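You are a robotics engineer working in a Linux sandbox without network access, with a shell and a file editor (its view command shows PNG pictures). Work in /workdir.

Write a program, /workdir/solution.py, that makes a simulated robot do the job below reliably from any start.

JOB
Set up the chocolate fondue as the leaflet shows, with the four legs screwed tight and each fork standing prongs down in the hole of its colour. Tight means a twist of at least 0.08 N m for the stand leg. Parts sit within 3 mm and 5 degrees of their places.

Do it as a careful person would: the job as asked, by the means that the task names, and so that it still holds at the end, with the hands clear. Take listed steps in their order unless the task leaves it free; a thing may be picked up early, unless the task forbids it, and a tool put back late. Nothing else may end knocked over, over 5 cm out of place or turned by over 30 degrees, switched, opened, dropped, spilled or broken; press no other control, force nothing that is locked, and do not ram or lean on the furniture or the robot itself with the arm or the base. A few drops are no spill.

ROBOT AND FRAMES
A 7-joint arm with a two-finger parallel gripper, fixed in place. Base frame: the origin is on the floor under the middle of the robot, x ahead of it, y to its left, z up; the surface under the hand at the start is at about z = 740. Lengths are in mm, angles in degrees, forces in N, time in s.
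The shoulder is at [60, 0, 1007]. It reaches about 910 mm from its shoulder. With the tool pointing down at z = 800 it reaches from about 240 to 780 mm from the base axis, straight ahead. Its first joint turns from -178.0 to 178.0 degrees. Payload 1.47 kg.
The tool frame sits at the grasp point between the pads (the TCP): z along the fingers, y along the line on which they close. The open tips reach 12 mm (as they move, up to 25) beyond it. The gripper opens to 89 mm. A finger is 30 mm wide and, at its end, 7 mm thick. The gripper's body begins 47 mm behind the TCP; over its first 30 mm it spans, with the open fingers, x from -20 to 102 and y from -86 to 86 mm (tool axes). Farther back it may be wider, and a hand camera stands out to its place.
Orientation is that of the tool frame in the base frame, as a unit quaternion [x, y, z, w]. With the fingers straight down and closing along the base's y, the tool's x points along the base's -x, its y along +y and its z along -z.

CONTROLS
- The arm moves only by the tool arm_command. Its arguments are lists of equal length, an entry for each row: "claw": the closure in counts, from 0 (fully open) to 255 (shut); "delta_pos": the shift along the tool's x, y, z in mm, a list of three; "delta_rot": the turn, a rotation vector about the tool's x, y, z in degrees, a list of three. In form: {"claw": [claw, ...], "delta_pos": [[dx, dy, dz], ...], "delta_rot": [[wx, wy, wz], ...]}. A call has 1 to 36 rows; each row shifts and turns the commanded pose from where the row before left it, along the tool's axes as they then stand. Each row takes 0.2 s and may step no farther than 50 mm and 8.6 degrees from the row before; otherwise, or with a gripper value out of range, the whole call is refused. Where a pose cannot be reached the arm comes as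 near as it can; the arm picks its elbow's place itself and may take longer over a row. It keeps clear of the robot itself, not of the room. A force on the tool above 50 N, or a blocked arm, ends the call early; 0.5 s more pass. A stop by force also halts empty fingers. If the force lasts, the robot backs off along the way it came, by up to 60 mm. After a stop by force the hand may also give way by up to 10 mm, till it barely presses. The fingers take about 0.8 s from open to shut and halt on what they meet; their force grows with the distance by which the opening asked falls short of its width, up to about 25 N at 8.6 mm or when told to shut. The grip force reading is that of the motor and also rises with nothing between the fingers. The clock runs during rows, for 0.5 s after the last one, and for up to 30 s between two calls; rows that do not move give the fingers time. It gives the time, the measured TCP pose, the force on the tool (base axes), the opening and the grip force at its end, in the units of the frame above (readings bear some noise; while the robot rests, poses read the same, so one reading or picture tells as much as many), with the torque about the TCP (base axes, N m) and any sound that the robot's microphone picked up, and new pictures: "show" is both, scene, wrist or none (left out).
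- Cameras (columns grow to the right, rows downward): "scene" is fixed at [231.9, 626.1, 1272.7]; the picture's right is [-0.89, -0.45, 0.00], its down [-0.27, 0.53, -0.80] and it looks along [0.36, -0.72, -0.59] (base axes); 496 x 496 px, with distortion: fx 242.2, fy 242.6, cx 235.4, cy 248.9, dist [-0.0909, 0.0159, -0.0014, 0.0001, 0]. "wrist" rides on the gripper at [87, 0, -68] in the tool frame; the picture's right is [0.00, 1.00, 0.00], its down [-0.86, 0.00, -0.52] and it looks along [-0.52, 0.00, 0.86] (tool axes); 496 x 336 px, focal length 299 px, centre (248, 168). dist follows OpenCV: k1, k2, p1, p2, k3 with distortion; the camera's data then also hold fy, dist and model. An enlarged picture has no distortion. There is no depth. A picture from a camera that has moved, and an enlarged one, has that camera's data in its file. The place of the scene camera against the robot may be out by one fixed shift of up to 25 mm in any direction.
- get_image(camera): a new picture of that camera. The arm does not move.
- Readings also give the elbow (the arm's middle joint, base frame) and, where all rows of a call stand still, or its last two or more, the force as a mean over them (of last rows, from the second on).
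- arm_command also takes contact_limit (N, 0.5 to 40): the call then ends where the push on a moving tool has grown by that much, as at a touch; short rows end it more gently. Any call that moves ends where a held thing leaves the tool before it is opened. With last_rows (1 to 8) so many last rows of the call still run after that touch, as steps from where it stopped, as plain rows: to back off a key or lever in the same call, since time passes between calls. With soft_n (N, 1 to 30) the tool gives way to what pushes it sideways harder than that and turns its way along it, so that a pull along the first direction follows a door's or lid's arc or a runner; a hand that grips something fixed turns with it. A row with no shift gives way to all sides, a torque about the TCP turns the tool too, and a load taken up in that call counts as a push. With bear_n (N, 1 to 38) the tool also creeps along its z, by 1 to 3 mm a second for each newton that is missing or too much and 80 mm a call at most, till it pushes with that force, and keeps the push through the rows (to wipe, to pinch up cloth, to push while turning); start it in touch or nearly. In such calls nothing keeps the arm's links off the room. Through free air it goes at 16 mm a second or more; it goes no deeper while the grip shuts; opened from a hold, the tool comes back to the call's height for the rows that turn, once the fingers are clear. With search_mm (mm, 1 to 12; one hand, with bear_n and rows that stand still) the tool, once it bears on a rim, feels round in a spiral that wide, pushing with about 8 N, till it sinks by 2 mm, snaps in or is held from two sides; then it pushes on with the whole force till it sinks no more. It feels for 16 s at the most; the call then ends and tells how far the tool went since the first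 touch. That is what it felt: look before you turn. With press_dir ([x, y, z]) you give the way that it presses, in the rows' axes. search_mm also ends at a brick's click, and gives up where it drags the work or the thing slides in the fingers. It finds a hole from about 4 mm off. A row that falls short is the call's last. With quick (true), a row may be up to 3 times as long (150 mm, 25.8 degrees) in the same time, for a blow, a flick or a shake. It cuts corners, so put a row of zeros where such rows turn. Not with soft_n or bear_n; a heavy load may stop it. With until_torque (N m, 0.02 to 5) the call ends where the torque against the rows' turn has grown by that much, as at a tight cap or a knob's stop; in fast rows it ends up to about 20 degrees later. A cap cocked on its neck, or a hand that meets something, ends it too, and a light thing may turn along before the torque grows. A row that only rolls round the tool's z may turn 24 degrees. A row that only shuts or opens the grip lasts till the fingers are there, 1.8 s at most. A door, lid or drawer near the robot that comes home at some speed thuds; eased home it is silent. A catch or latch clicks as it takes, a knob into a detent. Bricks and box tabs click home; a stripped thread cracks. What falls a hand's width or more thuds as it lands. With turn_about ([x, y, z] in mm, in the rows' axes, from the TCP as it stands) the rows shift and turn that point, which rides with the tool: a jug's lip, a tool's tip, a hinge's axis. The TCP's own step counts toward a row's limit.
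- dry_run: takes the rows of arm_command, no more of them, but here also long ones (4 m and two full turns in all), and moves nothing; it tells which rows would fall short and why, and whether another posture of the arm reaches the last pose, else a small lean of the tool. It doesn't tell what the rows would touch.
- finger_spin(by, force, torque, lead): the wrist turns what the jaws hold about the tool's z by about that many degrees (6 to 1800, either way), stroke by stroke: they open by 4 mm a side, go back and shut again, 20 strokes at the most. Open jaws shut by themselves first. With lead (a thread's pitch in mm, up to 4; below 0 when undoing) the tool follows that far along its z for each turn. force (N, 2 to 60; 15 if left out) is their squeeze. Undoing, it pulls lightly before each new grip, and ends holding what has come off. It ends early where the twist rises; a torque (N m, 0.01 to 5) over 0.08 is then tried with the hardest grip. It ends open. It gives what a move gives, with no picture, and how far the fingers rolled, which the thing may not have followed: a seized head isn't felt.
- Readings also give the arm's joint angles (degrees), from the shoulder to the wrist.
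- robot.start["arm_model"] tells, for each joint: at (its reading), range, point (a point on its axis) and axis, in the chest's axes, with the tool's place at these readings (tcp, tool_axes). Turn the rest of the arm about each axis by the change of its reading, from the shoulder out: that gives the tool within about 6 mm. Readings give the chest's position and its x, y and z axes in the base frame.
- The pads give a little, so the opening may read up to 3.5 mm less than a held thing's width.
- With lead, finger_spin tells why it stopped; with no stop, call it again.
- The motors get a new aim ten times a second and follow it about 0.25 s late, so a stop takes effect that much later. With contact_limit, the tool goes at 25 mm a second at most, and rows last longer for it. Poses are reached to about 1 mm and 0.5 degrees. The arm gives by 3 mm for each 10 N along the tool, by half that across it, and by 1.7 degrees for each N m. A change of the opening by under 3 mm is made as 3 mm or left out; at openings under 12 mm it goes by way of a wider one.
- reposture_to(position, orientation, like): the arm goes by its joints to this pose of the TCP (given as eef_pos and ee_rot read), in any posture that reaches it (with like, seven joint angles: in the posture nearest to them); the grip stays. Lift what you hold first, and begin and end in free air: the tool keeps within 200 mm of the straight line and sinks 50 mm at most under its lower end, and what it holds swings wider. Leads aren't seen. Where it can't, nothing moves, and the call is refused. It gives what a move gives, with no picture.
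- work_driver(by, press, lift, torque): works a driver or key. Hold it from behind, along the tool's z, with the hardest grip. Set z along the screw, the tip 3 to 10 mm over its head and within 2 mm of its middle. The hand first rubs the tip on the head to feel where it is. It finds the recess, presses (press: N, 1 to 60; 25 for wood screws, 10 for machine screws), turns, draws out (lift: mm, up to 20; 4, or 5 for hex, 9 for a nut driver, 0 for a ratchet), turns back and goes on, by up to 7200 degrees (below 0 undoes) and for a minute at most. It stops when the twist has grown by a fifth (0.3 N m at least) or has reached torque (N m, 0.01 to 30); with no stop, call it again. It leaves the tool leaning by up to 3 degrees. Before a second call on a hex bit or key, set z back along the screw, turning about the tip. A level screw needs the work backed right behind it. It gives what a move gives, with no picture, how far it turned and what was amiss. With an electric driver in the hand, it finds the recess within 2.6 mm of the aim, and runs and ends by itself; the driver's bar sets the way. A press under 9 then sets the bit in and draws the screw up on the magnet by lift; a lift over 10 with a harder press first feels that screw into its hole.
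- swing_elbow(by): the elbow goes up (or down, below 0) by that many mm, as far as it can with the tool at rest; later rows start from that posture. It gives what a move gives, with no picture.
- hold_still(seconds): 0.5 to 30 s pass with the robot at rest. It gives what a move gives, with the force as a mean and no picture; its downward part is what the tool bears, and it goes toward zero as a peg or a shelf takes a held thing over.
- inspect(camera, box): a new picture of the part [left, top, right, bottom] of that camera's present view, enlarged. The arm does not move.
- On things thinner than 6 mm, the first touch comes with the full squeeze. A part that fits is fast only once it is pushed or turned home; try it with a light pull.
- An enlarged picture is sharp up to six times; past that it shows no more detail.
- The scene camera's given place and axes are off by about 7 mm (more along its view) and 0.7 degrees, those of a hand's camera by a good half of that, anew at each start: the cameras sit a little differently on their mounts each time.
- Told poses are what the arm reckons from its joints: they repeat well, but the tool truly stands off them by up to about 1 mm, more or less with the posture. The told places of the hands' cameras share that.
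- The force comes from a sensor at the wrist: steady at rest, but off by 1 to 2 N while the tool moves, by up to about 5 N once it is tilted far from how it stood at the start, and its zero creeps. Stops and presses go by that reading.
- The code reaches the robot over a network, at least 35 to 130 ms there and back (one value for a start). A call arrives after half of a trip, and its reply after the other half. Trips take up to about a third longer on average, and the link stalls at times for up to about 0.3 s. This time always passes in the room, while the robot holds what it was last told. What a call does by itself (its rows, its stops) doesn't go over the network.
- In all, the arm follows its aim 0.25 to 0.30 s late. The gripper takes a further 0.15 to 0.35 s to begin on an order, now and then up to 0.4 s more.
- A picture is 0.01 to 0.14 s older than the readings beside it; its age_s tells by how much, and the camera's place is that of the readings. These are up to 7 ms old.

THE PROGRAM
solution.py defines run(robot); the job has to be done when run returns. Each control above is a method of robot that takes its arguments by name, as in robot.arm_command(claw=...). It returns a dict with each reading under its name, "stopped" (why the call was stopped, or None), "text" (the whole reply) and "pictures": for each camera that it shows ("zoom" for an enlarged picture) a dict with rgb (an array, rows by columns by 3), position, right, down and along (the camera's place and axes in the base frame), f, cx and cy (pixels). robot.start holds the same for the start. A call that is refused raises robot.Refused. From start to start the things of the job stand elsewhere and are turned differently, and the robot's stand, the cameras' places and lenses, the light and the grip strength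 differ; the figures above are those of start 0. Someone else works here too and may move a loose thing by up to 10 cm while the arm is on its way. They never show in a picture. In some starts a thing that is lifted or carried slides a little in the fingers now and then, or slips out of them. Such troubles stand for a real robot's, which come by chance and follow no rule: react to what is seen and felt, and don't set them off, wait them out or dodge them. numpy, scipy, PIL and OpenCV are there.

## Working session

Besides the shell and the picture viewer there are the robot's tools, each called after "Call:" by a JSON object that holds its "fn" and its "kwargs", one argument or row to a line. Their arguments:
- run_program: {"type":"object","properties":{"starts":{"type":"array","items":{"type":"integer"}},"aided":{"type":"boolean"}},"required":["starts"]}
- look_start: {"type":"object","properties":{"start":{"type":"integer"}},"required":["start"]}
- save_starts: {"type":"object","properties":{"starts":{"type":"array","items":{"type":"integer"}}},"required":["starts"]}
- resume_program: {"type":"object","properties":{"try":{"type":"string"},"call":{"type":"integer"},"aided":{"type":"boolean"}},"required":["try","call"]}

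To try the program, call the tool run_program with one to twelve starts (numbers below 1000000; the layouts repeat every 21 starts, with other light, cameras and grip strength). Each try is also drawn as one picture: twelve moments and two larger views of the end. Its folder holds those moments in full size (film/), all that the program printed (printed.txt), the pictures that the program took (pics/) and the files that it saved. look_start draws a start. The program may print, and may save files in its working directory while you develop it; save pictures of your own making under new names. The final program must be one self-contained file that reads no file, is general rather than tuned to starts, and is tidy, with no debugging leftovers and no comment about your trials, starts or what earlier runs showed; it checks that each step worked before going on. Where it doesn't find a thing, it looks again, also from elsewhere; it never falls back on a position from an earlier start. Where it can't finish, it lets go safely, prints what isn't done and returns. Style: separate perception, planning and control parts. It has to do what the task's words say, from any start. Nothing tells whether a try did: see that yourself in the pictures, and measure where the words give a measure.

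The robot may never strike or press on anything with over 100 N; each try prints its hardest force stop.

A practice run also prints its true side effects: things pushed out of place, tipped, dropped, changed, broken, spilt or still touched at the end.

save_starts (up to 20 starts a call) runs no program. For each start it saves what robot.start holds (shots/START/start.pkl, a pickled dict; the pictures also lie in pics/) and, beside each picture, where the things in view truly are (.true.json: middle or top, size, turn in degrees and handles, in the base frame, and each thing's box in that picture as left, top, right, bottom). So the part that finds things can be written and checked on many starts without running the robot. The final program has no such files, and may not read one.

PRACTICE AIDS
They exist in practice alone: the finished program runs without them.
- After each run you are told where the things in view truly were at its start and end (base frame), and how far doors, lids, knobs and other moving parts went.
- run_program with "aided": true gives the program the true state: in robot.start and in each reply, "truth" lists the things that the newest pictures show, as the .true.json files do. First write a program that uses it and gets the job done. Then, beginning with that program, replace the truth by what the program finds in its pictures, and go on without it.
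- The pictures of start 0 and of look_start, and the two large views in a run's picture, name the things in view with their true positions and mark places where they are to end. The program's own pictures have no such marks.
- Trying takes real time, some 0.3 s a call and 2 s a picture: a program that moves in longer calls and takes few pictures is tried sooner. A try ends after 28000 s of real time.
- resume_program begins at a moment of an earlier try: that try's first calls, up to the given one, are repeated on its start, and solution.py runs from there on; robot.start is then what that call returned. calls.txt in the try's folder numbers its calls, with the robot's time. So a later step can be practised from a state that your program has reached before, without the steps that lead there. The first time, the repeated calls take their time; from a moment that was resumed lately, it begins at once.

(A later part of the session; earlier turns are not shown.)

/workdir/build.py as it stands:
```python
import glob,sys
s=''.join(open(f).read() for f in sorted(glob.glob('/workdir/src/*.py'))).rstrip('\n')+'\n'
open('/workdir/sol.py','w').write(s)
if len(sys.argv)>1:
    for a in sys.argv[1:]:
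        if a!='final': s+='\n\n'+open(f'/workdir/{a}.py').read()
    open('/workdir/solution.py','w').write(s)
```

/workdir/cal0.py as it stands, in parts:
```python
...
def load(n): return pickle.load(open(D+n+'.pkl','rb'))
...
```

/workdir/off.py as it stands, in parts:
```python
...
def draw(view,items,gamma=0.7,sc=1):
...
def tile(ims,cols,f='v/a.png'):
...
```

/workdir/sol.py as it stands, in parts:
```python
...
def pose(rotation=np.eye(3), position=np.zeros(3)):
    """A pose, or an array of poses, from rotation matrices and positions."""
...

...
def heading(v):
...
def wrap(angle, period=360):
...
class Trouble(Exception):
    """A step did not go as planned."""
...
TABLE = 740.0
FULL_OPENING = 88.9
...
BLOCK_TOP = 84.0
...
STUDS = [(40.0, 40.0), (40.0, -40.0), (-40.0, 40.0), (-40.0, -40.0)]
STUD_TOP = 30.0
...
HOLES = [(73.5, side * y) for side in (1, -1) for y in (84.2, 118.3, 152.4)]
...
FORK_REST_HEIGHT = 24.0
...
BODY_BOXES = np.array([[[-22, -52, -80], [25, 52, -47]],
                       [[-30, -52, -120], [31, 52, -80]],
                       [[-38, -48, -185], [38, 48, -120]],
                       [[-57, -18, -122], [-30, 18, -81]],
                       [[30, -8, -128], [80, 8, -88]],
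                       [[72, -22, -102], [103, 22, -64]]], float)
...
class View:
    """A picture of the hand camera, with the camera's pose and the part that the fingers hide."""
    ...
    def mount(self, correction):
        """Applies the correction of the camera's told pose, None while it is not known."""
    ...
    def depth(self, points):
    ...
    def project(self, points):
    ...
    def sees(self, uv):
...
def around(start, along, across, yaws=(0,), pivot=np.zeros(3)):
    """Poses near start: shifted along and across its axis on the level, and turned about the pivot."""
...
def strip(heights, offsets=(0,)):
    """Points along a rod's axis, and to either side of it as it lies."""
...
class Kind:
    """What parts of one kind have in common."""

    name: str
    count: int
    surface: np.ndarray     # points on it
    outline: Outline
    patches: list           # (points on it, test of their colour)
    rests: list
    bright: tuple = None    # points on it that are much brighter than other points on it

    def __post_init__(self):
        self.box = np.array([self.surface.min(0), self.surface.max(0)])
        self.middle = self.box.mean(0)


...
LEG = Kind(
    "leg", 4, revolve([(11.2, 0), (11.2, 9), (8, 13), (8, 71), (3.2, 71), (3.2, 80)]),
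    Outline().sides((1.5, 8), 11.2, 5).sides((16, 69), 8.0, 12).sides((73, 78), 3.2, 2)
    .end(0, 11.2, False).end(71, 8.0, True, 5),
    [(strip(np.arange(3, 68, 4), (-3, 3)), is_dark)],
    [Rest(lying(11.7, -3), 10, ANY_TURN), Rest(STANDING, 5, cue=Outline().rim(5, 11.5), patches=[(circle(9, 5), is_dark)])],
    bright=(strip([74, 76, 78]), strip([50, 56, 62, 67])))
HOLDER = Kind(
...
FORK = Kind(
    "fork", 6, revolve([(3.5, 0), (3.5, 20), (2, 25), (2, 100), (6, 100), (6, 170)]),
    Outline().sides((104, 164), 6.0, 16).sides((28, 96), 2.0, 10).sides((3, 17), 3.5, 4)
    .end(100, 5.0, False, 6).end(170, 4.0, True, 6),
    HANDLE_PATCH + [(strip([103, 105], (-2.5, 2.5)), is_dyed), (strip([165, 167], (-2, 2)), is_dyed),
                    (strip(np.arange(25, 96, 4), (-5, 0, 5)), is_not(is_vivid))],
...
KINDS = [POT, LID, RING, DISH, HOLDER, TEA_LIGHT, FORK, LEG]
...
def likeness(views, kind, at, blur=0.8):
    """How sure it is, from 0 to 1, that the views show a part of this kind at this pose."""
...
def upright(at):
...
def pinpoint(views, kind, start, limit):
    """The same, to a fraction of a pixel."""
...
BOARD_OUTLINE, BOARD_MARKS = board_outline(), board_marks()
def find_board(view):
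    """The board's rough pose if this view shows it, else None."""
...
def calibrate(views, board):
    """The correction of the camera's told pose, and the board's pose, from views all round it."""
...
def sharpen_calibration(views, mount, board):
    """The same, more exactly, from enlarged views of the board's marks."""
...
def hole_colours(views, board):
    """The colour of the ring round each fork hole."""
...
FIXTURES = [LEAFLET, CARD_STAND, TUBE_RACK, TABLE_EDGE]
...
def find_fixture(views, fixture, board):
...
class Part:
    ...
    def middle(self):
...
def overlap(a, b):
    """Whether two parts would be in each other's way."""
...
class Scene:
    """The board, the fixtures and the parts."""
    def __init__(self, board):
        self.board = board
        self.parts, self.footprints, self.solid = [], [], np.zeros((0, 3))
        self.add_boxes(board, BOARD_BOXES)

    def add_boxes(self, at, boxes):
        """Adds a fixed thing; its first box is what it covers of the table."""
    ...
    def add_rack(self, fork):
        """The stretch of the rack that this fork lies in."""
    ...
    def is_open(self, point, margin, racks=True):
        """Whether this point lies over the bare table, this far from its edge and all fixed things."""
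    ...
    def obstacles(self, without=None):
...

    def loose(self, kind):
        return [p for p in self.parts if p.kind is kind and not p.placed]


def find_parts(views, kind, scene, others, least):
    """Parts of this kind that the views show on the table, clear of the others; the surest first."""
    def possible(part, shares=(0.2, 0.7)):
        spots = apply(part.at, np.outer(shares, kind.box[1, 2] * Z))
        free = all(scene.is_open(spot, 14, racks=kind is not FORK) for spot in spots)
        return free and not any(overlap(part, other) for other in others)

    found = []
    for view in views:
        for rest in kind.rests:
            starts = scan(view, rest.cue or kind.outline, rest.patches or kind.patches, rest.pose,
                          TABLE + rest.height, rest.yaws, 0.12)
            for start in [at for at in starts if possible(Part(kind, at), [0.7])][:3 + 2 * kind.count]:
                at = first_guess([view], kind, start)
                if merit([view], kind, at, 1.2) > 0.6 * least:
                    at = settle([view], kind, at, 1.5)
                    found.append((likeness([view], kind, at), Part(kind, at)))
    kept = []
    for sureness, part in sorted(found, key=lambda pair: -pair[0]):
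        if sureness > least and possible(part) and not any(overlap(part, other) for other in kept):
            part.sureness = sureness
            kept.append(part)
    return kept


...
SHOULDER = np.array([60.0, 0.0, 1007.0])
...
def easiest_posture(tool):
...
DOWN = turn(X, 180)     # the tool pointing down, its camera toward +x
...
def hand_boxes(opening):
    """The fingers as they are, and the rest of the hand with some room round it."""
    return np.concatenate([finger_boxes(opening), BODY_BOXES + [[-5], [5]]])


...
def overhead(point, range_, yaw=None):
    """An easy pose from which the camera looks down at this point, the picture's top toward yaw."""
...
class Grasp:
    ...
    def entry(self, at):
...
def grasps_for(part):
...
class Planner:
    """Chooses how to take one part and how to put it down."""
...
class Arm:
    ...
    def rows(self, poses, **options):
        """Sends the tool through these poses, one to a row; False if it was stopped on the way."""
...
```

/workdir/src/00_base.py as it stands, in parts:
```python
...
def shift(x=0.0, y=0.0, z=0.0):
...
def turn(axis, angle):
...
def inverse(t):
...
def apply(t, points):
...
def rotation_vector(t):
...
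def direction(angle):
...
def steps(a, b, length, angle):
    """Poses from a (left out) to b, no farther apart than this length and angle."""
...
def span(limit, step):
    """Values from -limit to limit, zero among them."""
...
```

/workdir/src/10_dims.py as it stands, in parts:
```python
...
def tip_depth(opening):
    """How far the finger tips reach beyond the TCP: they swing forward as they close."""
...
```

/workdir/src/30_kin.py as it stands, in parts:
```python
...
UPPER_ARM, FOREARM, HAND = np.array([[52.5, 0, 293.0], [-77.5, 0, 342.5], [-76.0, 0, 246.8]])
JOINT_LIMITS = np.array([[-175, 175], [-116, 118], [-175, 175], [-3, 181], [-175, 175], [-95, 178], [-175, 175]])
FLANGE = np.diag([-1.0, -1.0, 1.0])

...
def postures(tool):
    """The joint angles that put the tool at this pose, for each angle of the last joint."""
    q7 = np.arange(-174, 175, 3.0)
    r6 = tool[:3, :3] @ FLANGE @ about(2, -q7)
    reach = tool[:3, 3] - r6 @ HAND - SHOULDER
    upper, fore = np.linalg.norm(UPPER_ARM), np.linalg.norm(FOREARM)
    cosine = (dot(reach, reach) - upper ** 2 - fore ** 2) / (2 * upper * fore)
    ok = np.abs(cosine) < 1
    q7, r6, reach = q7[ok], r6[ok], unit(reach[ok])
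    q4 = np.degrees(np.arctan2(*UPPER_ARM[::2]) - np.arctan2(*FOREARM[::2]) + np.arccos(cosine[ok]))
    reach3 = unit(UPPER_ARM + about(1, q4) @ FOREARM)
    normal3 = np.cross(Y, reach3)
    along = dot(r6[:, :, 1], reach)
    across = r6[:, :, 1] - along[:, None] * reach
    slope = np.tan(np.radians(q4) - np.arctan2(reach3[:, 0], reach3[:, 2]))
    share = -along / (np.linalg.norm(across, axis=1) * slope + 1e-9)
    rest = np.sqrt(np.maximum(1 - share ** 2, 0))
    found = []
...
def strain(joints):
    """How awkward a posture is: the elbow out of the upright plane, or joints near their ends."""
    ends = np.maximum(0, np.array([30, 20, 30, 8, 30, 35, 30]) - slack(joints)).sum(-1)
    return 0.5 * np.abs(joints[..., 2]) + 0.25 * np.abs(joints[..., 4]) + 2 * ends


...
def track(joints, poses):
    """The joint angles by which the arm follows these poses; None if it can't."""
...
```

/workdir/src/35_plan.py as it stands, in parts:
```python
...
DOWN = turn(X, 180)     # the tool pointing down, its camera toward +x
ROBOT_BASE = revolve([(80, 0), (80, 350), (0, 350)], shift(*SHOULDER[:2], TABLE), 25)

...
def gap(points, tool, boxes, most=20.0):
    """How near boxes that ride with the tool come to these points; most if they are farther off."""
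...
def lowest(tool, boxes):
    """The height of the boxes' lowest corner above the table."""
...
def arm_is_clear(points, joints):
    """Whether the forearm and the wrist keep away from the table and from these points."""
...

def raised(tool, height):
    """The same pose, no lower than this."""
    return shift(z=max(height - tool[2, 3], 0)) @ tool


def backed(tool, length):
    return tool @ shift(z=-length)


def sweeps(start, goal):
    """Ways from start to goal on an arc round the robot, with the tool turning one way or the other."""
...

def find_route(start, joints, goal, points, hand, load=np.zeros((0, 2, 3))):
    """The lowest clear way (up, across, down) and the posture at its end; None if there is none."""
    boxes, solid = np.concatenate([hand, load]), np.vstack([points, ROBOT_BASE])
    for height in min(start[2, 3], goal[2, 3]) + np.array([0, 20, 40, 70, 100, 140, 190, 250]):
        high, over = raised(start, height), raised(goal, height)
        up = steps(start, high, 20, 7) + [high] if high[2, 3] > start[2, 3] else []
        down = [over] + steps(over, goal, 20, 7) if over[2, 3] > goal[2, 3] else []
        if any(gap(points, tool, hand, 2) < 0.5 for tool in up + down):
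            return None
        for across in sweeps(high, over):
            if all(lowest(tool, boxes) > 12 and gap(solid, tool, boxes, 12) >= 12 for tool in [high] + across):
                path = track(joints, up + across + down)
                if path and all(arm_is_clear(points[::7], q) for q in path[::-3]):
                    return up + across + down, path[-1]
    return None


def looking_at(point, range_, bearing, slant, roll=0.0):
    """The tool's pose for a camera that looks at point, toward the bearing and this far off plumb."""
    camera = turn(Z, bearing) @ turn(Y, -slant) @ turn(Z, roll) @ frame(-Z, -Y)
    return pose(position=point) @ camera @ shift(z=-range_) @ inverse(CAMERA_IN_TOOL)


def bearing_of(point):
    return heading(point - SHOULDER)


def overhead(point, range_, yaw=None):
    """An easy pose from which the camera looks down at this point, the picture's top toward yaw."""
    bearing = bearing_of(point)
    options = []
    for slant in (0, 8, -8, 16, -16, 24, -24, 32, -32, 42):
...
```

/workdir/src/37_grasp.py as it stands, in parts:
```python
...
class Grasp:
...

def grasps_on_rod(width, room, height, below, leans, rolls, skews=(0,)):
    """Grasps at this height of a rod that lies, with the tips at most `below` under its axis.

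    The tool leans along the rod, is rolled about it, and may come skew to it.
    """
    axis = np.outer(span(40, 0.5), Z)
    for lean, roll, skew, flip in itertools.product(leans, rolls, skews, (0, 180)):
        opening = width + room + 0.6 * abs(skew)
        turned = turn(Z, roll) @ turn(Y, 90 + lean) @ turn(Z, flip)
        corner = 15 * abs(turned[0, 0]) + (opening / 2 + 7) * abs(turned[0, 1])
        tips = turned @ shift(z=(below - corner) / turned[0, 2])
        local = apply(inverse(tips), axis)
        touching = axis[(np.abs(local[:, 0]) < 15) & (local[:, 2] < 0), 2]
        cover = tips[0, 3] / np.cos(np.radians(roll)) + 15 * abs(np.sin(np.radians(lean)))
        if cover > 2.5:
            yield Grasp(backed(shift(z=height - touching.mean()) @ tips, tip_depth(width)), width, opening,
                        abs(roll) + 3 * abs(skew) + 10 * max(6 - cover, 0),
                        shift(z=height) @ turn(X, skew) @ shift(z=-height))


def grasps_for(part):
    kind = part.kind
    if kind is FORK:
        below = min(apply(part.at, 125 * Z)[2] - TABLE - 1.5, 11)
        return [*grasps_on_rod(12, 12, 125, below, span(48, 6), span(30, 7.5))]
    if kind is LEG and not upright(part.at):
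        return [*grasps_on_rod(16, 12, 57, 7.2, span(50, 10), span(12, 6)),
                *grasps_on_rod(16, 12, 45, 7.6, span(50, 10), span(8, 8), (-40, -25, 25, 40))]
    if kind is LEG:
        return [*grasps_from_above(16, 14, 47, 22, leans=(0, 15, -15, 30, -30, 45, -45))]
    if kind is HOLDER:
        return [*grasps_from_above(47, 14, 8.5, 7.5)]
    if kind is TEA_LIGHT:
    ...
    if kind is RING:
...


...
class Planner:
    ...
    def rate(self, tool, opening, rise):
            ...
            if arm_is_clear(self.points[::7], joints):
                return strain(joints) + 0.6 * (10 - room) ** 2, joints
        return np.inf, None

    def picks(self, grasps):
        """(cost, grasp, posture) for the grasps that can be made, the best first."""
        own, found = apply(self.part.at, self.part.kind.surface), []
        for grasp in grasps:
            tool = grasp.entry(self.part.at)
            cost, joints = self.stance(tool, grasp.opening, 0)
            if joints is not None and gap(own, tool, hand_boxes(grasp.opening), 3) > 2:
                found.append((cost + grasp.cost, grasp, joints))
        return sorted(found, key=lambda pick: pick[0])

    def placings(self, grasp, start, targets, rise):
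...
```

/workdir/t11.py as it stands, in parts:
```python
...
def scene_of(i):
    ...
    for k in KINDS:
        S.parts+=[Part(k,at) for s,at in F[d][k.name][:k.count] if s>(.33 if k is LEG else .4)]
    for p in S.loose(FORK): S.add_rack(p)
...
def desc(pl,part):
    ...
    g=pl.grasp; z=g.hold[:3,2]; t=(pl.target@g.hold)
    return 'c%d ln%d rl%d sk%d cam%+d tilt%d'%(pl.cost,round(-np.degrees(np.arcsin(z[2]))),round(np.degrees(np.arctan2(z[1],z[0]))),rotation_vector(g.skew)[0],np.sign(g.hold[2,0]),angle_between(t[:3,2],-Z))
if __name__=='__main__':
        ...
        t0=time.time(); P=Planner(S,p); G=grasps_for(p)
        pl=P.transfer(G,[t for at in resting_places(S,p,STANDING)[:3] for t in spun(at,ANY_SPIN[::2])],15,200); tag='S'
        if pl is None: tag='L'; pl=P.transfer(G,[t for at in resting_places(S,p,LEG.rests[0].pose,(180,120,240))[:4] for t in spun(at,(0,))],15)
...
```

```bash
cd /workdir && cat > ed.py <<'EOF'
def sub(f,a,b):
    f=f if '/' in f else 'src/'+f
    s=open(f).read(); assert s.count(a)==1,(f,s.count(a),a); open(f,'w').write(s.replace(a,b))
def between(f,a,z,b):
    f=f if '/' in f else 'src/'+f
    s=open(f).read(); i=s.index(a); j=s.index(z,i+1) if z else len(s); open(f,'w').write(s[:i]+b+s[j:])
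EOF
python3 - <<'EOF'
from ed import *
between('35_plan.py','def find_route','def looking_at','''def find_route(start, joints, goal, points, hand, load=np.zeros((0, 2, 3))):
    """The lowest clear way (up, across, down) and the posture at its end; None if there is none."""
    boxes, solid = np.concatenate([hand, load]), np.vstack([points, ROBOT_BASE])

    def is_free(tool):
        return lowest(tool, boxes) > CLEARANCE and gap(solid, tool, boxes, CLEARANCE) >= CLEARANCE

    def way_up(tool, height):
        """Straight up, or slanting toward the robot where that is blocked or out of reach."""
        rise = max(height - tool[2, 3], 0)
        off = shift(z=min(rise, 15)) @ tool
        for slope in (0, 0.3, 0.7, 1.2):
            high = shift(*max(rise - 15, 0) * (Z - slope * direction(bearing_of(tool[:3, 3])))) @ off
            way = steps(off, high, 20, 7)
            if (is_free(high) and np.any(postures(high)[:, 3] > STRAIGHT_ELBOW + 14)
                    and all(gap(points, t, boxes if slope else hand, 2) > 0.5 for t in [off] + way)):
                return ([off] + way if rise else []) + [high]
        return None

    for height in min(start[2, 3], goal[2, 3]) + np.array([0, 20, 40, 70, 100, 140, 190, 250, 320]):
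        up, down = way_up(start, height), way_up(goal, height)
        for across in sweeps(up[-1], down[-1]) if up and down else []:
            if all(map(is_free, across)):
                route = up + across + down[::-1] + [goal]
                path = track(joints, route)
                if path and all(arm_is_clear(points[::7], q) for q in path[::-3]):
                    return route, path[-1]
    return None


''')
between('35_plan.py','def raised','def backed','')
sub('35_plan.py','ROBOT_BASE =','CLEARANCE = 12.0        # kept by a travelling hand and its load\nROBOT_BASE =')
sub('30_kin.py','FLANGE =','STRAIGHT_ELBOW = np.degrees(np.arctan2(*UPPER_ARM[::2]) - np.arctan2(*FOREARM[::2]))\nFLANGE =')
sub('30_kin.py',"q4 = np.degrees(np.arctan2(*UPPER_ARM[::2]) - np.arctan2(*FOREARM[::2]) + np.arccos(cosine[ok]))","q4 = STRAIGHT_ELBOW + np.degrees(np.arccos(cosine[ok]))")
sub('30_kin.py',"[-3, 181]","[29, 181]")
sub('30_kin.py',"[30, 20, 30, 8, 30, 35, 30]","[30, 20, 30, 14, 30, 35, 30]")
sub('30_kin.py',"0.25 * np.abs(joints[..., 4]) + 2 * ends","0.25 * np.abs(joints[..., 4]) + 0.05 * np.abs(joints[..., 6]) + 2 * ends")
between('37_grasp.py','def grasps_on_rod','def grasps_for','''def grasps_on_rod(part, width, heights, leans, rolls, skews=(0,)):
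    """Grasps at these heights of a rod that lies, where it is this wide.

    The tool leans along the rod, is rolled about it, and may come skew to it.
    """
    axis = np.outer(span(40, 0.5), Z)
    wider = part.kind.surface[np.abs(part.kind.surface[:, 1]) > width / 2 + 0.5]

    def on_pads(tips, points):
        local = apply(inverse(tips), points)
        return points[(np.abs(local[:, 0]) < 15) & (local[:, 2] < 0)]

    for height, lean, roll, skew, flip in itertools.product(heights, leans, rolls, skews, (0, 180)):
        below = min(apply(part.at, height * Z)[2] - TABLE - 1.6, 11)
        opening = width + 12 + 0.6 * abs(skew)
        turned = turn(Z, roll) @ turn(Y, 90 + lean) @ turn(Z, flip)
        corner = 15 * abs(turned[0, 0]) + (opening / 2 + 7) * abs(turned[0, 1])
        tips = turned @ shift(z=(below - corner) / turned[0, 2])
        cover = tips[0, 3] / np.cos(np.radians(roll)) + 15 * abs(np.sin(np.radians(lean)))
        if cover > 2.5:
            tips = shift(z=height - on_pads(tips, axis)[:, 2].mean()) @ tips
            if not len(on_pads(tips, wider)):
                cost = abs(roll) + 3 * abs(skew) + 10 * max(6 - cover, 0) + 0.5 * abs(height - heights[0])
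                yield Grasp(backed(tips, tip_depth(width)), width, opening, cost,
                            shift(z=height) @ turn(X, skew) @ shift(z=-height))


''')
between('37_grasp.py','    if kind is FORK:','    if kind is LEG:','''    if kind is FORK:
        return [*grasps_on_rod(part, 12, [125], span(48, 6), span(30, 7.5))]
    if kind is LEG and not upright(part.at):
        return [*grasps_on_rod(part, 16, [55, 63, 34], span(50, 10), span(12, 6)),
                *grasps_on_rod(part, 16, [50, 62, 38], span(50, 10), span(8, 8), (-35, -20, 20, 35)),
                *grasps_on_rod(part, 22.4, [5], span(56, 8), span(8, 8), cost=60)]
''')
sub('37_grasp.py',"skews=(0,)):","skews=(0,), cost=0.0):")
sub('37_grasp.py',"""                cost = abs(roll) + 3 * abs(skew) + 10 * max(6 - cover, 0) + 0.5 * abs(height - heights[0])
                yield Grasp(backed(tips, tip_depth(width)), width, opening, cost,""","""                more = abs(roll) + 3 * abs(skew) + 10 * max(6 - cover, 0) + 0.5 * abs(height - heights[0])
                yield Grasp(backed(tips, tip_depth(width)), width, opening, cost + more,""")
sub('37_grasp.py',"return strain(joints) + 0.6 * (10 - room) ** 2, joints","return strain(joints) + 0.6 * (10 - room) ** 2 + 2 * max(25 - lowest(tool, BODY_BOXES), 0), joints")
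sub('37_grasp.py',"""        own, found = apply(self.part.at, self.part.kind.surface), []
        for grasp in grasps:
            tool""","""        own, found, best = apply(self.part.at, self.part.kind.surface), [], np.inf
        for grasp in sorted(grasps, key=lambda g: g.cost):
            if grasp.cost > best + 60:
                break
            tool""")
sub('37_grasp.py',"""                found.append((cost + grasp.cost, grasp, joints))
""","""                found.append((cost + grasp.cost, grasp, joints))
                best = min(best, found[-1][0])
""")
sub('./t11.py',"for s,at in F[d][k.name][:k.count] if s>(.33 if k is LEG else .4)]","for s,at in F[d][k.name] if s>(.2 if k is LEG else .4) and (k is not LEG or S.is_open(apply(at,40*Z),22))][:k.count]")
sub('./t11.py',"ANY_SPIN[::2])],15,200)","ANY_SPIN[::2])],15,100)")
sub('./t11.py',"'c%d ln","'c%d h%d ln")
sub('./t11.py',"%(pl.cost,","%(pl.cost,g.skew[1,3]*0+apply(g.hold,25*Z)[2],")
EOF
python3 build.py && (python3 t11.py 0 10 > /tmp/a.txt 2>&1 & python3 t11.py 10 20 > /tmp/b.txt 2>&1; wait; cat /tmp/a.txt /tmp/b.txt | sed 's/ rl0//g; s/ sk0//g')
```

```text
0  |630,-59 S c49 h49 ln20 cam+1 tilt70 5s |692,119 S c47 h44 ln40 cam-1 tilt50 5s |760,-14 L c39 h68 ln-20 cam+1 tilt17 2s |737,-45 L c29 h60 ln-20 cam-1 tilt17 2s
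1  |645,-49 S c48 h62 ln10 cam+1 tilt80 3s |736,-64 L c56 h44 ln-40 rl-6 cam+1 tilt37 1s |660,61 S c90 h54 ln10 cam+1 tilt80 2s |875,5 L - 1s
2  |615,-15 S c61 h62 ln10 cam+1 tilt80 4s |753,-54 L c45 h34 ln-10 rl6 cam-1 tilt9 2s |548,6 L c24 h55 ln0 cam+1 tilt2 4s |583,-63 S c39 h46 ln30 cam+1 tilt60 5s
3  |517,47 S c83 h54 ln10 cam+1 tilt80 4s |544,-20 S c45 h49 ln20 cam+1 tilt70 5s |520,18 S c66 h62 ln10 cam+1 tilt80 2s |725,-30 L c25 h55 ln-10 cam+1 tilt7 2s
4  |702,-68 S c85 h60 ln10 rl6 cam+1 tilt80 2s |639,-105 S c40 h44 ln50 cam-1 tilt40 4s |582,-124 S c50 h52 ln40 cam-1 tilt50 8s |750,-118 L c68 h34 ln0 rl6 cam-1 tilt6 1s
5  |731,-126 S c42 h44 ln50 cam-1 tilt40 5s |435,5 S c26 h46 ln30 cam+1 tilt60 4s |540,-93 S c36 h46 ln30 cam+1 tilt60 5s |780,-48 L - 1s
6  |584,154 S c40 h44 ln50 cam-1 tilt40 18s |742,-115 L c135 h5 ln0 rl8 cam-1 tilt8 2s |809,-175 L c40 h29 ln20 cam-1 tilt22 1s |626,-167 S c26 h44 ln50 cam-1 tilt40 5s
7  |577,146 S c48 h44 ln50 cam-1 tilt40 23s |723,8 L c33 h63 ln-10 cam+1 tilt6 2s |606,127 S c49 h44 ln40 cam-1 tilt50 7s |416,85 S c47 h44 ln40 cam-1 tilt50 5s
8  |566,-172 S c17 h44 ln50 cam-1 tilt40 3s |732,-154 S c43 h44 ln40 cam-1 tilt50 10s |525,82 S c39 h44 ln50 cam-1 tilt40 4s |668,-153 S c45 h44 ln40 cam-1 tilt50 17s
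9  |561,-119 S c48 h44 ln50 cam-1 tilt40 5s |665,-69 S c50 h24 ln30 rl6 cam+1 tilt60 4s |594,138 S c47 h46 ln30 cam+1 tilt60 9s |647,11 L c26 h55 ln-10 cam+1 tilt7 3s
10  |670,-3 S c1 h46 ln90 rl-90 cam+0 tilt0 1s |755,52 L c45 h34 ln-10 rl-6 cam+1 tilt9 1s |712,176 L c12 h34 ln0 cam-1 tilt2 1s |620,91 S c44 h44 ln40 cam-1 tilt50 6s
11  |689,111 S c56 h62 ln10 cam+1 tilt80 4s |770,-172 S c73 h25 ln30 cam+1 tilt60 4s |592,-22 S c57 h62 ln10 cam+1 tilt80 6s |484,47 S c43 h46 ln30 cam+1 tilt60 4s
12  |741,-168 L c7 h63 ln0 cam-1 tilt2 1s |833,115 L c121 h27 ln40 rl-8 sk-20 cam-1 tilt43 1s |618,115 S c37 h46 ln30 cam+1 tilt60 5s |789,-16 L c39 h63 ln-30 cam+1 tilt27 1s
13  |774,38 L c49 h42 ln-30 cam+1 tilt27 1s |824,41 L c92 h44 ln-30 rl-12 cam+1 tilt29 1s |673,136 S c44 h52 ln40 cam-1 tilt50 4s |558,-131 S c55 h49 ln20 cam+1 tilt70 21s
14  |771,19 L c51 h42 ln-30 cam+1 tilt27 1s |488,-151 L c6 h55 ln0 cam-1 tilt2 29s |775,92 L c79 h34 ln0 rl-12 cam-1 tilt12 1s |640,126 S c42 h46 ln30 cam+1 tilt60 5s
15  |509,-112 S c48 h46 ln30 cam+1 tilt60 6s |618,-28 S c52 h62 ln10 cam+1 tilt80 4s |720,27 L c26 h55 ln-10 cam+1 tilt7 3s |788,-12 L c49 h65 ln-40 cam+1 tilt37 2s
16  |733,-132 S c38 h46 ln30 cam+1 tilt60 5s |668,-151 S c48 h46 ln30 cam+1 tilt60 18s |785,-22 L - 1s |580,-86 S c30 h46 ln30 cam+1 tilt60 5s
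17  |598,71 S c32 h46 ln30 cam+1 tilt60 4s |799,-144 S c60 h49 ln20 cam+1 tilt70 4s |796,-162 L c10 h49 ln20 cam-1 tilt22 1s |687,42 L c23 h55 ln0 cam+1 tilt2 2s
18  |715,-81 L c67 h63 ln-10 cam+1 tilt7 2s |753,39 L c29 h60 ln-20 cam+1 tilt17 1s |466,-164 S c37 h44 ln50 cam-1 tilt40 24s |719,19 L c25 h55 ln-10 cam+1 tilt7 1s
19  |715,107 S c39 h52 ln40 cam-1 tilt50 5s |622,-98 S c48 h46 ln30 cam+1 tilt60 5s |845,-170 S c74 h53 ln30 cam-1 tilt60 1s |564,-152 S c42 h44 ln50 cam-1 tilt40 30s
```

```bash
cd /workdir && cat > t13.py <<'EOF'
from t11 import *
from collections import Counter
for a in sys.argv[1:]:
    i,j=map(int,a.split(':')); S=scene_of(i); p=S.loose(LEG)[j]; PP=Planner(S,p); G=grasps_for(p); C=Counter(); rows=[]
    for g in G:
        t=g.entry(p.at); b=hand_boxes(g.opening); q=postures(t)
        if lowest(t,b)<.8: C['low',g.width]+=1; continue
        if not len(q): C['ik',g.width]+=1; continue
        gs=[min(gap(PP.points,backed(t,l),b[k:k+1]) for l in (0,23,46,70)) for k in range(len(b))]
        z=g.hold[:3,2]
        rows.append((min(gs),int(np.argmin(gs)),int(g.cost),'h%d ln%d rl%d sk%d cam%+d'%(apply(g.hold,25*Z)[2],round(-np.degrees(np.arcsin(z[2]))),round(np.degrees(np.arctan2(z[1],z[0]))),rotation_vector(g.skew)[0],np.sign(g.hold[2,0])),q[:,3].max().round(),any(arm_is_clear(PP.points[::7],x) for x in q[::5]),gap(apply(p.at,LEG.surface),t,b).round(1)))
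    print(a,len(G),C,len(rows),apply(inverse(S.board),p.middle))
    for r in sorted(rows,key=lambda r:-r[0])[:6]: print('  ',*r)
EOF
python3 t13.py 1:3 5:3 16:2; python3 t12.py 5:3 16:2 1:3
```

```text
1:3 1080 Counter({('ik', 16): 853, ('low', 16): 131, ('ik', 22.4): 63, ('low', 22.4): 15}) 18 [ 136.99 -411.12    9.61]
   -2.867175147738635 10 68 h15 ln-40 rl8 sk0 cam+1 46.0 True 6.1
   -9.89536086550902 13 42 h44 ln-50 rl12 sk0 cam+1 35.0 True 6.0
   -9.90193183754036 10 60 h14 ln-40 rl0 sk0 cam+1 49.0 True 6.0
   -11.782472262684678 10 68 h15 ln-40 rl-8 sk0 cam+1 50.0 True 6.1
   -12.259651998903536 13 90 h48 ln-50 rl8 sk20 cam+1 36.0 True 6.3
   -12.61349238051308 13 68 h15 ln-48 rl8 sk0 cam+1 58.0 True 6.1
5:3 1080 Counter({('ik', 16): 694, ('low', 16): 131, ('ik', 22.4): 47, ('low', 22.4): 15}) 193 [157.71  29.99   9.61]
   -2.7900619436385767 4 102 h72 ln-20 rl8 sk-20 cam-1 38.0 True 9.1
   -3.1056846521090122 8 141 h48 ln-40 rl8 sk-35 cam+1 81.0 True 7.4
   -3.949385785767035 15 141 h48 ln-40 rl8 sk-35 cam-1 81.0 True 7.4
   -4.431248377369059 10 141 h48 ln-30 rl8 sk-35 cam-1 70.0 True 4.7
   -4.431248377369116 10 141 h48 ln-30 rl8 sk-35 cam+1 70.0 True 4.7
   -5.216367269413695 4 141 h60 ln-20 rl8 sk-35 cam-1 45.0 True 6.5
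16:2 1080 Counter({('ik', 16): 643, ('low', 16): 131, ('ik', 22.4): 43, ('low', 22.4): 15}) 248 [ 153.1  -153.58    9.61]
   -1.7839273696730515 11 90 h60 ln-40 rl-8 sk20 cam+1 37.0 True 8.6
   -2.0822763625534435 10 60 h58 ln-30 rl0 sk20 cam+1 36.0 True 6.6
   -3.1203446862048168 15 111 h42 ln-20 rl0 sk-35 cam+1 45.0 True 3.2
   -3.22885182903957 11 102 h73 ln-30 rl8 sk20 cam+1 46.0 True 9.3
   -3.62625640617631 15 141 h48 ln-30 rl8 sk-35 cam-1 60.0 True 4.7
   -3.820436967868318 15 66 h42 ln-20 rl0 sk-20 cam+1 47.0 True 5.2
5:3 0 [] 12
16:2 0 [] 11
1:3 0 [] 6
```

View /workdir/v/a.png

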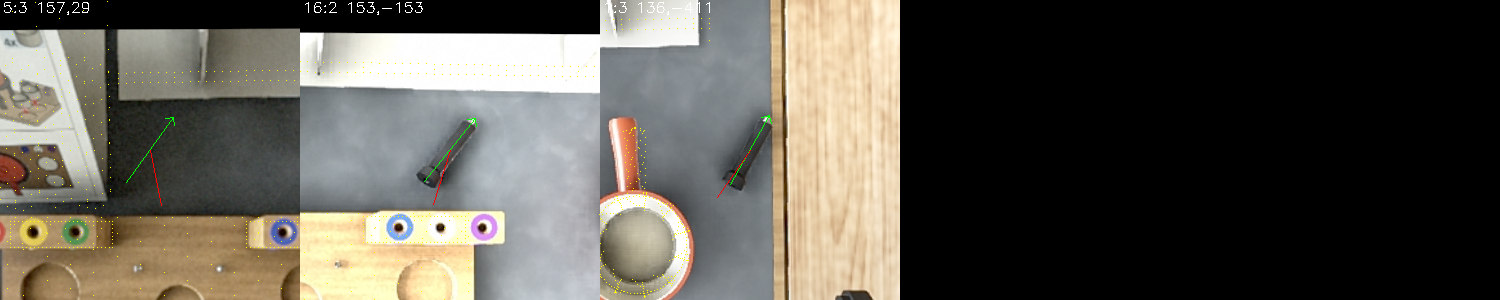

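```bash
cd /workdir
cat > src/40_arm.py <<'EOF'


# ======================================================================================
# Control: the arm and the gripper
# ======================================================================================


class Arm:
    """The robot, moved by poses of its tool."""

    def __init__(self, robot):
        self.robot, self.claw = robot, 0
        self.note(robot.start)

    def note(self, reply):
        self.tool = pose(Rotation.from_quat(reply["ee_rot"]).as_matrix(), reply["eef_pos"])
        self.joints, self.force = np.array(reply["joint angles"]), np.array(reply["wrist_force"])
        self.opening, self.stopped, self.steady = reply["gripper_width"], reply.get("stopped"), False
        return reply

    def rows(self, poses, **options):
        """Sends the tool through these poses, one to a row; False if it was stopped on the way."""
        for first in range(0, len(poses), 36):
            part = poses[first:first + 36]
            part = steps(self.tool, part[0], 45, 8) + part[1:] if len(part) < 30 else part
            moves = [inverse(a) @ b for a, b in zip([self.tool] + part, part)]
            self.note(self.robot.arm_command(
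                claw=[self.claw] * len(part), delta_pos=[m[:3, 3].tolist() for m in moves],
                delta_rot=[rotation_vector(m).tolist() for m in moves], **options))
            if self.stopped:
                return False
        return True

    def follow(self, poses):
        if not self.rows(poses):
            raise Trouble(f"the arm was stopped: {self.stopped}")

    def line(self, goal):
        self.follow(steps(self.tool, goal, 12, 6))

    def align(self, goal):
        """Goes to a pose nearby, and takes out what the arm falls short by."""
        for _ in range(4):
            miss = inverse(self.tool) @ goal
            if np.linalg.norm(miss[:3, 3]) < 0.45 and np.linalg.norm(rotation_vector(miss)) < 0.3:
                return
            self.follow(steps(self.tool, goal, 12, 6) + [goal])
        if np.linalg.norm(self.tool[:3, 3] - goal[:3, 3]) > 3:
            raise Trouble("the arm does not reach its aim")

    def feel(self, goal, pace, force):
        """Goes toward a pose by `pace` mm a row till it meets this force; whether it did."""
        return not self.rows(steps(self.tool, goal, pace, 2), contact_limit=force)

    def grip(self, opening):
        """Drives the fingers to this opening; 0 grips as hard as they can."""
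        claw = int(round(255 * (1 - min(opening / FULL_OPENING, 1))))
        if claw != self.claw:
            self.claw = claw
            self.rows([self.tool])

    def rest(self):
        if not self.steady:
            self.note(self.robot.hold_still(seconds=0.5))
            self.steady = True

    def reposture(self, target, like):
        try:
            self.note(self.robot.reposture_to(position=target[:3, 3].tolist(), like=like.tolist(),
                                              orientation=Rotation.from_matrix(target[:3, :3]).as_quat().tolist()))
        except self.robot.Refused:
            return False
        return not self.stopped


class Pilot:
    """Takes the hand, and what it holds, from place to place without touching anything."""

    ALOFT = 1100.0      # a height at which the arm may change its posture freely
    HOME = shift(430, 0, ALOFT) @ DOWN

    def __init__(self, arm):
        self.arm = arm

    def go(self, goal, points, posture=None, load=NO_LOAD):
        """Goes to the goal, to end in about this posture or else in an easy one."""
        arm, hand = self.arm, hand_boxes(self.arm.opening)
        wanted = easiest_posture(goal) if posture is None else posture
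        if wanted is None:
            raise Trouble("a pose is out of reach")
        route = find_route(arm.tool, arm.joints, goal, points, hand, load)
        if route is None or (strain(route[1]) > strain(wanted) + 25 if posture is None
                             else np.abs(route[1] - wanted).max() > 20):
            if self.change_posture(goal, wanted, points, hand, load):
                route = find_route(arm.tool, arm.joints, goal, points, hand, load)
        if route is None:
            raise Trouble("there is no clear way")
        arm.follow(route[0])

    def route_aloft(self, tool, joints, points, hand, load):
        for radius, height in ((450, 0), (530, 0), (380, 0), (450, 100), (600, 0)):
            high = pose(tool[:3, :3], SHOULDER * [1, 1, 0] + radius * direction(bearing_of(tool[:3, 3]))
                        + (self.ALOFT + height) * Z)
            route = find_route(tool, joints, high, points, hand, load)
            if route:
                return route
        return None

    def change_posture(self, goal, posture, points, hand, load):
        """Goes aloft and takes the posture from which the goal is reached in this one; False if it can't tell which."""
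        arm, back = self.arm, self.route_aloft(goal, posture, points, hand, load)
        if back is None:
            return False
        if arm.tool[2, 3] < self.ALOFT - 80:
            up = self.route_aloft(arm.tool, arm.joints, points, hand, load)
            arm.follow(up[0] if up else steps(arm.tool, shift(z=self.ALOFT - arm.tool[2, 3]) @ arm.tool, 15, 6))
        if not arm.reposture(back[0][-1], back[1]):
            arm.reposture(self.HOME, easiest_posture(self.HOME))
            arm.reposture(back[0][-1], back[1])
        return True
EOF
cat > src/45_eyes.py <<'EOF'


# ======================================================================================
# Control: looking
# ======================================================================================


class Eyes:
    """Points the hand camera at things, and keeps the scene up to date with what it sees."""

    HIGH = 400.0        # the range of views from which the hand clears everything on the table

    def __init__(self, robot, arm, pilot):
        self.robot, self.arm, self.pilot = robot, arm, pilot
        self.mount, self.scene = None, None
        self.lens = self.take(robot.start["pictures"]["wrist"])

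    def take(self, picture):
        return View(picture, self.mount, self.arm.tool, self.arm.opening)

    def view(self):
        self.arm.rest()
        return self.take(self.robot.get_image(camera="wrist")["pictures"]["wrist"])

    def zoom(self, points, margin=12.0):
        """An enlarged view of these points and this many mm round them."""
        self.arm.rest()
        points = apply(self.lens.tool @ inverse(self.arm.tool), points)
        size, uv = np.array(self.lens.rgb.shape[1::-1]), self.lens.project(points)
        margin = margin * self.lens.f / max(np.median(self.lens.depth(points)), 50)
        low, high = np.clip([uv.min(0) - margin, uv.max(0) + margin], 0, size)
        half = size / 2 * max(((high - low) / size).max(), 1 / 6)
        centre = np.clip((low + high) / 2, half, size - half)
        box = np.r_[centre - half, centre + half].round().astype(int).tolist()
        return self.take(self.robot.inspect(camera="wrist", box=box)["pictures"]["zoom"])

    def go(self, tool):
        if tool is None:
            raise Trouble("a view is out of reach")
        self.pilot.go(tool, self.scene.obstacles() if self.scene else np.zeros((0, 3)))

    def view_from_above(self, point, yaw=None):
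        self.go(overhead(point, self.HIGH, yaw))
        return self.view()

    def seek_board(self):
        for radius, bearing in itertools.product((570, 430), (0, 30, -30, 60, -60, 90, -90)):
            board = find_board(self.view_from_above(radius * direction(bearing) + [SHOULDER[0], 0, TABLE]))
            if board is not None:
                return board
        raise Trouble("the board was not found")

    def sweep(self, board, shift_by=(0, 0)):
        """Views that cover the table round the board."""
        spots = [(40, y) for y in (-370, -125, 125, 370)] + [(-190, y) for y in (370, 125, -125, -370)]
        return [self.view_from_above(apply(board, [x + shift_by[0], y + shift_by[1], 0])) for x, y in spots]

    def start(self):
        """Finds the board, calibrates the camera on it and surveys the table."""
        self.arm.grip(FULL_OPENING)
        board, wide, enlarged = self.seek_board(), [], []
        for yaw in (0, 80, -80):
            wide.append(self.view_from_above(board[:3, 3], heading(board[:3, 0]) + yaw))
            for holes in (HOLES[:3], HOLES[3:]) if yaw else ():
                enlarged.append(self.zoom(apply(board, np.c_[holes, [BLOCK_TOP] * 3]), 22))
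        views = self.sweep(board)
        self.mount, board = calibrate(wide + views[1:3], board)
        for view in wide + enlarged + views:
            view.mount(self.mount)
        self.scene = Scene(board)
        for fixture in FIXTURES:
            self.scene.add_boxes(find_fixture(views, fixture, board), fixture.boxes)
        for yaw in (90, 0, -90):
            self.go(board @ shift(z=160) @ turn(Z, yaw) @ DOWN)
            enlarged.append(self.zoom(apply(board, np.c_[STUDS, [STUD_TOP] * 4]), 10))
        self.mount, self.scene.board = sharpen_calibration(enlarged, self.mount, board)
        for view in wide + enlarged + views + [self.lens]:
            view.mount(self.mount)
        self.scene.hole_colours = hole_colours(enlarged[:4], self.scene.board)
        self.take_stock(views)

    def take_stock(self, views):
        """Adds the parts that these views show and that are not known yet."""
        scene = self.scene
        for kind in KINDS:
            if scene.lacks(kind):
                for sureness, part in find_parts(views, kind, scene, scene.parts, 0.15)[:scene.lacks(kind) + 3]:
                    if scene.lacks(kind) and (sureness > kind.sure or self.confirm(part)):
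                        scene.add(part)

    def confirm(self, part):
        """Whether a closer look shows the part; its pose is corrected by it."""
        self.go(overhead(part.middle, self.HIGH - 40))
        return self.locate(part, 6)

    def locate(self, part, limit):
        """Measures a part that rests within limit of where it is thought to be; False if it is not there."""
        kind = part.kind
        views = [self.zoom(apply(part.at, kind.surface[::9]), limit + 8)]
        at = pinpoint(views, kind, part.at, limit)
        if kind is LEG and not upright(at):
            other = pinpoint(views, kind, around(at, [0], [0], [180], 37 * Z)[0], 6)
            at = max(at, other, key=lambda t: likeness(views, kind, t))
        part.likeness = likeness(views, kind, at)
        if part.likeness < 0.4:
            return False
        part.at = at
        return True
EOF
python3 - <<'EOF'
from ed import *
sub('35_plan.py',"load=np.zeros((0, 2, 3))","load=NO_LOAD")
sub('35_plan.py',"ROBOT_BASE =","NO_LOAD = np.zeros((0, 2, 3))\nROBOT_BASE =")
sub('35_plan.py',"BODY_BOXES + [[-5], [5]]","BODY_BOXES + [[-3], [3]]")
sub('22_parts.py',"""other points on it

""","""other points on it
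    sure: float = 0.5       # the likeness in a wide view that needs no closer look

""")
sub('22_parts.py',"strip([50, 56, 62, 67])))","strip([50, 56, 62, 67])), sure=1.0)")
sub('25_board.py',"""            part.sureness = sureness
            kept.append(part)""","""            kept.append((sureness, part))""")
sub('25_board.py',"not any(overlap(part, other) for other in kept)","not any(overlap(part, other) for _, other in kept)")
sub('25_board.py','''    """Parts of this kind that the views show on the table, clear of the others; the surest first."""''','''    """(likeness, part) for parts of this kind that the views show on the table, the surest first."""''')
sub('25_board.py',"""    def loose(self, kind):""","""    def add(self, part):
        self.parts.append(part)
        if part.kind is FORK and part.middle[2] > TABLE + FORK_REST_HEIGHT - 3:
            self.add_rack(part)

    def lacks(self, kind):
        return kind.count - sum(p.kind is kind for p in self.parts)

    def loose(self, kind):""")
sub('25_board.py',"""        self.board = board
        self.parts, self.footprints, self.solid = [], [], np.zeros((0, 3))""","""        self.board, self.hole_colours = board, None
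        self.parts, self.footprints, self.solid = [], [], np.zeros((0, 3))""")
EOF
cat > dev.py <<'EOF'
import pickle, time, os, traceback
np.set_printoptions(precision=1, suppress=True, linewidth=200)
LOG = open('log.txt', 'a')
class Spy:
    def __init__(s, robot):
        s.r = robot; s.start = robot.start; s.Refused = robot.Refused; s.n = 0; s.last = robot.start; s.truth = {}
    def __getattr__(s, name):
        def call(**k):
            s.n += 1
            try: rep = getattr(s.r, name)(**k)
            except s.Refused as e:
                log('REFUSED', name, str(e)[:200]); raise
            if 'eef_pos' in rep: s.last = rep
            if 'truth' in rep: s.truth = rep['truth']
            if name not in ('arm_command', 'get_image', 'inspect', 'hold_still', 'reposture_to') or rep.get('stopped') or 'bear_n' in k or 'sound' in rep['text']:
                log('   >', name, {a: b for a, b in k.items() if a not in ('claw', 'delta_pos', 'delta_rot')}, '|', brief(rep))
            return rep
        return call
def brief(rep):
    skip = ('clock', 'eef_pos', 'ee_rot', 'joint angles', 'elbow', 'chest', 'grasp_force')
    return ' ; '.join(l for l in rep['text'].split('\n') if l and not l.startswith(skip))[:420]
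SPY = None
def log(*a):
    print('%4d %6.1f' % (SPY.n, SPY.last['clock']), *a, file=LOG, flush=True)
def six(t): return np.r_[t[:3, 3], rotation_vector(t)]
NV = [0]
def keep(view, tag, items=()):
    NV[0] += 1; f = 'v%03d_%s' % (NV[0], tag); fl, view.fields = view.fields, {}
    st = dict(view.__dict__); st['rgb'] = view.rgb.astype(np.uint8); del st['tone']; st['clear'] = view.clear > .5
    pickle.dump(dict(view=st, items=[(n, t) for n, t in items], truth=SPY.truth), open(f + '.pkl', 'wb')); view.fields = fl
    return f
LASTV = [None]
_take = Eyes.take
def take(self, p): LASTV[0] = _take(self, p); return LASTV[0]
Eyes.take = take
def true_near(p):
    c = [t for t in SPY.truth if np.linalg.norm(np.array(t['centre'][:2]) - p[:2]) < 25] if SPY.truth else []
    return [(t['name'][-6:], *(np.array(t['centre']) - p).round(1).tolist(), t.get('yaw'), t.get('tilt')) for t in c]
_locate = Eyes.locate
def locate(self, part, limit):
    b = part.at; ok = _locate(self, part, limit)
    log('locate', part.kind.name, ok, '%.2f' % part.likeness, part.middle, 'moved', (part.at - b)[:3, 3], '%.1f' % wrap(heading(part.at[:3, 2 - 2 * upright(b)]) - heading(b[:3, 2 - 2 * upright(b)])), keep(LASTV[0], 'loc', [(part.kind.name, part.at)]))
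    return ok
Eyes.locate = locate
_rep = Arm.reposture
def rep_(self, t, like):
    ok = _rep(self, t, like); log('reposture', ok, t[:3, 3], (self.joints - like).round()); return ok
Arm.reposture = rep_
EOF
cat > e2.py <<'EOF'
def run(robot):
    global SPY
    SPY = Spy(robot); arm = Arm(SPY); pilot = Pilot(arm); eyes = Eyes(SPY, arm, pilot); t0=time.time()
    eyes.start(); S = eyes.scene
    log('board', six(S.board), 'mount', six(eyes.mount), [ (k.name, S.lacks(k)) for k in KINDS if S.lacks(k)], np.array(S.hole_colours).round().tolist(), time.time()-t0, os.getcwd(), os.path.exists('/workdir/sol.py'))
    pickle.dump(dict(mount=eyes.mount, scene={**S.__dict__, 'parts': [(p.kind.name, p.at) for p in S.parts]}), open('state.pkl', 'wb'))
    print(SPY.n)
EOF
python3 build.py dev e2
```

```text
(no output)
```

Call:
{"fn": "run_program", "kwargs": {
  "starts": [0],
  "aided": true
}}

```text
start 0: the program ran to its end; ended at 132 s after 71 calls; force stops 0; side effects: none; picture: runs/011_start0/film.png
truly, at the start (base frame, mm): fondue board middle [635.0, -20.0, 782.0], turned -90.0 degrees; tea light holder middle [471.0, 9.0, 748.0], turned 108.0 degrees; tea light middle [447.0, 95.0, 749.0], turned 156.0 degrees; pot ring middle [458.0, -300.0, 747.0], turned -59.0 degrees; fondue pot middle [665.0, -318.0, 771.0], turned 0.0 degrees; fondue pot lid middle [415.0, -127.0, 760.0], turned 171.0 degrees; dipping dish middle [371.0, 141.0, 756.0], turned 14.0 degrees; dipping dish middle [386.0, 432.0, 756.0], turned 86.0 degrees; dipping dish middle [492.0, 262.0, 756.0], turned -96.0 degrees; dipping dish middle [494.0, 344.0, 756.0], turned 156.0 degrees; fondue fork middle [656.0, 272.0, 764.0], turned -92.0 degrees; fondue fork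 middle [659.0, 386.0, 764.0], turned -92.0 degrees; fondue fork middle [653.0, 196.0, 764.0], turned -92.0 degrees; fondue fork middle [657.0, 310.0, 764.0], turned -92.0 degrees; fondue fork middle [654.0, 234.0, 764.0], turned -92.0 degrees; fondue fork middle [658.0, 348.0, 764.0], turned -92.0 degrees
truly, at the end (base frame, mm): fondue board middle [635.0, -20.0, 782.0], turned -90.0 degrees; tea light holder middle [471.0, 9.0, 748.0], turned 108.0 degrees; tea light middle [447.0, 95.0, 749.0], turned 156.0 degrees; pot ring middle [458.0, -300.0, 747.0], turned -59.0 degrees; fondue pot middle [665.0, -318.0, 771.0], turned 0.0 degrees; fondue pot lid middle [415.0, -127.0, 760.0], turned 171.0 degrees; dipping dish middle [371.0, 141.0, 756.0], turned 14.0 degrees; dipping dish middle [386.0, 432.0, 756.0], turned 86.0 degrees; dipping dish middle [492.0, 262.0, 756.0], turned -96.0 degrees; dipping dish middle [494.0, 344.0, 756.0], turned 156.0 degrees; fondue fork middle [656.0, 272.0, 764.0], turned -92.0 degrees; fondue fork middle [659.0, 386.0, 764.0], turned -92.0 degrees; fondue fork middle [653.0, 196.0, 764.0], turned -92.0 degrees; fondue fork middle [657.0, 310.0, 764.0], turned -92.0 degrees; fondue fork middle [654.0, 234.0, 764.0], turned -92.0 degrees; fondue fork middle [658.0, 348.0, 764.0], turned -92.0 degrees
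71
```

```bash
cd /workdir && cat runs/011_start0/log.txt && ls runs/011_start0 && cat >> off.py <<'EOF'
KN={k.name:k for k in KINDS}
def kv(f):
    p=pickle.load(open(f,'rb')); v=View.__new__(View); v.__dict__.update(p['view']); v.rgb=v.rgb.astype(np.float32); v.tone=np.log(v.rgb+10); v.clear=v.clear.astype(np.float32); v.items=p['items']; v.truth=p['truth']; return v
def outline_of(n): return BOARD_MARKS if n=='board' else KN[n].outline
EOF
cat > sv.py <<'EOF'
from off import *
import sys
cols,sc=int(sys.argv[1]),float(sys.argv[2]); ims=[]
for f in sys.argv[3:]:
    v=kv(f); im=draw(v,[] if os.environ.get('RAW') else [(outline_of(n),t) for n,t in v.items],sc=sc); cv2.putText(im,os.path.basename(f)[1:-4],(2,12),0,.45,(0,255,255)); ims.append(im)
tile(ims,cols)
EOF
python3 sv.py 4 0.7 runs/011_start0/v*.pkl
```

```text
   1    3.2 reposture True [ 510.    0. 1100.] [ 0.  0.  0. -0. -0. -0.  0.]
  53  106.0 locate leg True 0.45 [ 586.9 -348.3  749.6] moved [3.7 0.3 0. ] -0.8 v001_loc
  56  109.5 locate leg True 0.62 [ 559.  -481.1  749.6] moved [1.6 1.1 0. ] -0.3 v002_loc
  59  113.9 locate leg False 0.12 [ 663.8 -213.   749.6] moved [0. 0. 0.] 0.0 v003_loc
  62  117.4 locate leg False 0.35 [ 761.2 -297.9  749.6] moved [0. 0. 0.] 0.0 v004_loc
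  65  121.4 locate leg True 0.43 [788.  -68.7 749.6] moved [0.9 1.1 0. ] 0.8 v005_loc
  68  127.1 locate leg False 0.14 [499.7 308.8 749.6] moved [0. 0. 0.] 0.0 v006_loc
  71  132.0 locate leg False 0.15 [746.3  65.5 749.6] moved [0. 0. 0.] 0.0 v007_loc
  71  132.0 board [635.  -20.5 739.8   0.    0.   -0.2] mount [-1.7  0.7  4.1  0.4  0.  -0.1] [('leg', 1)] [[37.0, 118.0, 55.0], [223.0, 189.0, 42.0], [190.0, 43.0, 41.0], [24.0, 56.0, 161.0], [218.0, 220.0, 217.0], [86.0, 38.0, 128.0]] 186.52276706695557 /workdir/runs/011_start0 True
calls.txt
film
film.png
log.txt
pics
printed.txt
solution.py
state.pkl
v001_loc.pkl
v002_loc.pkl
v003_loc.pkl
v004_loc.pkl
v005_loc.pkl
v006_loc.pkl
v007_loc.pkl
```

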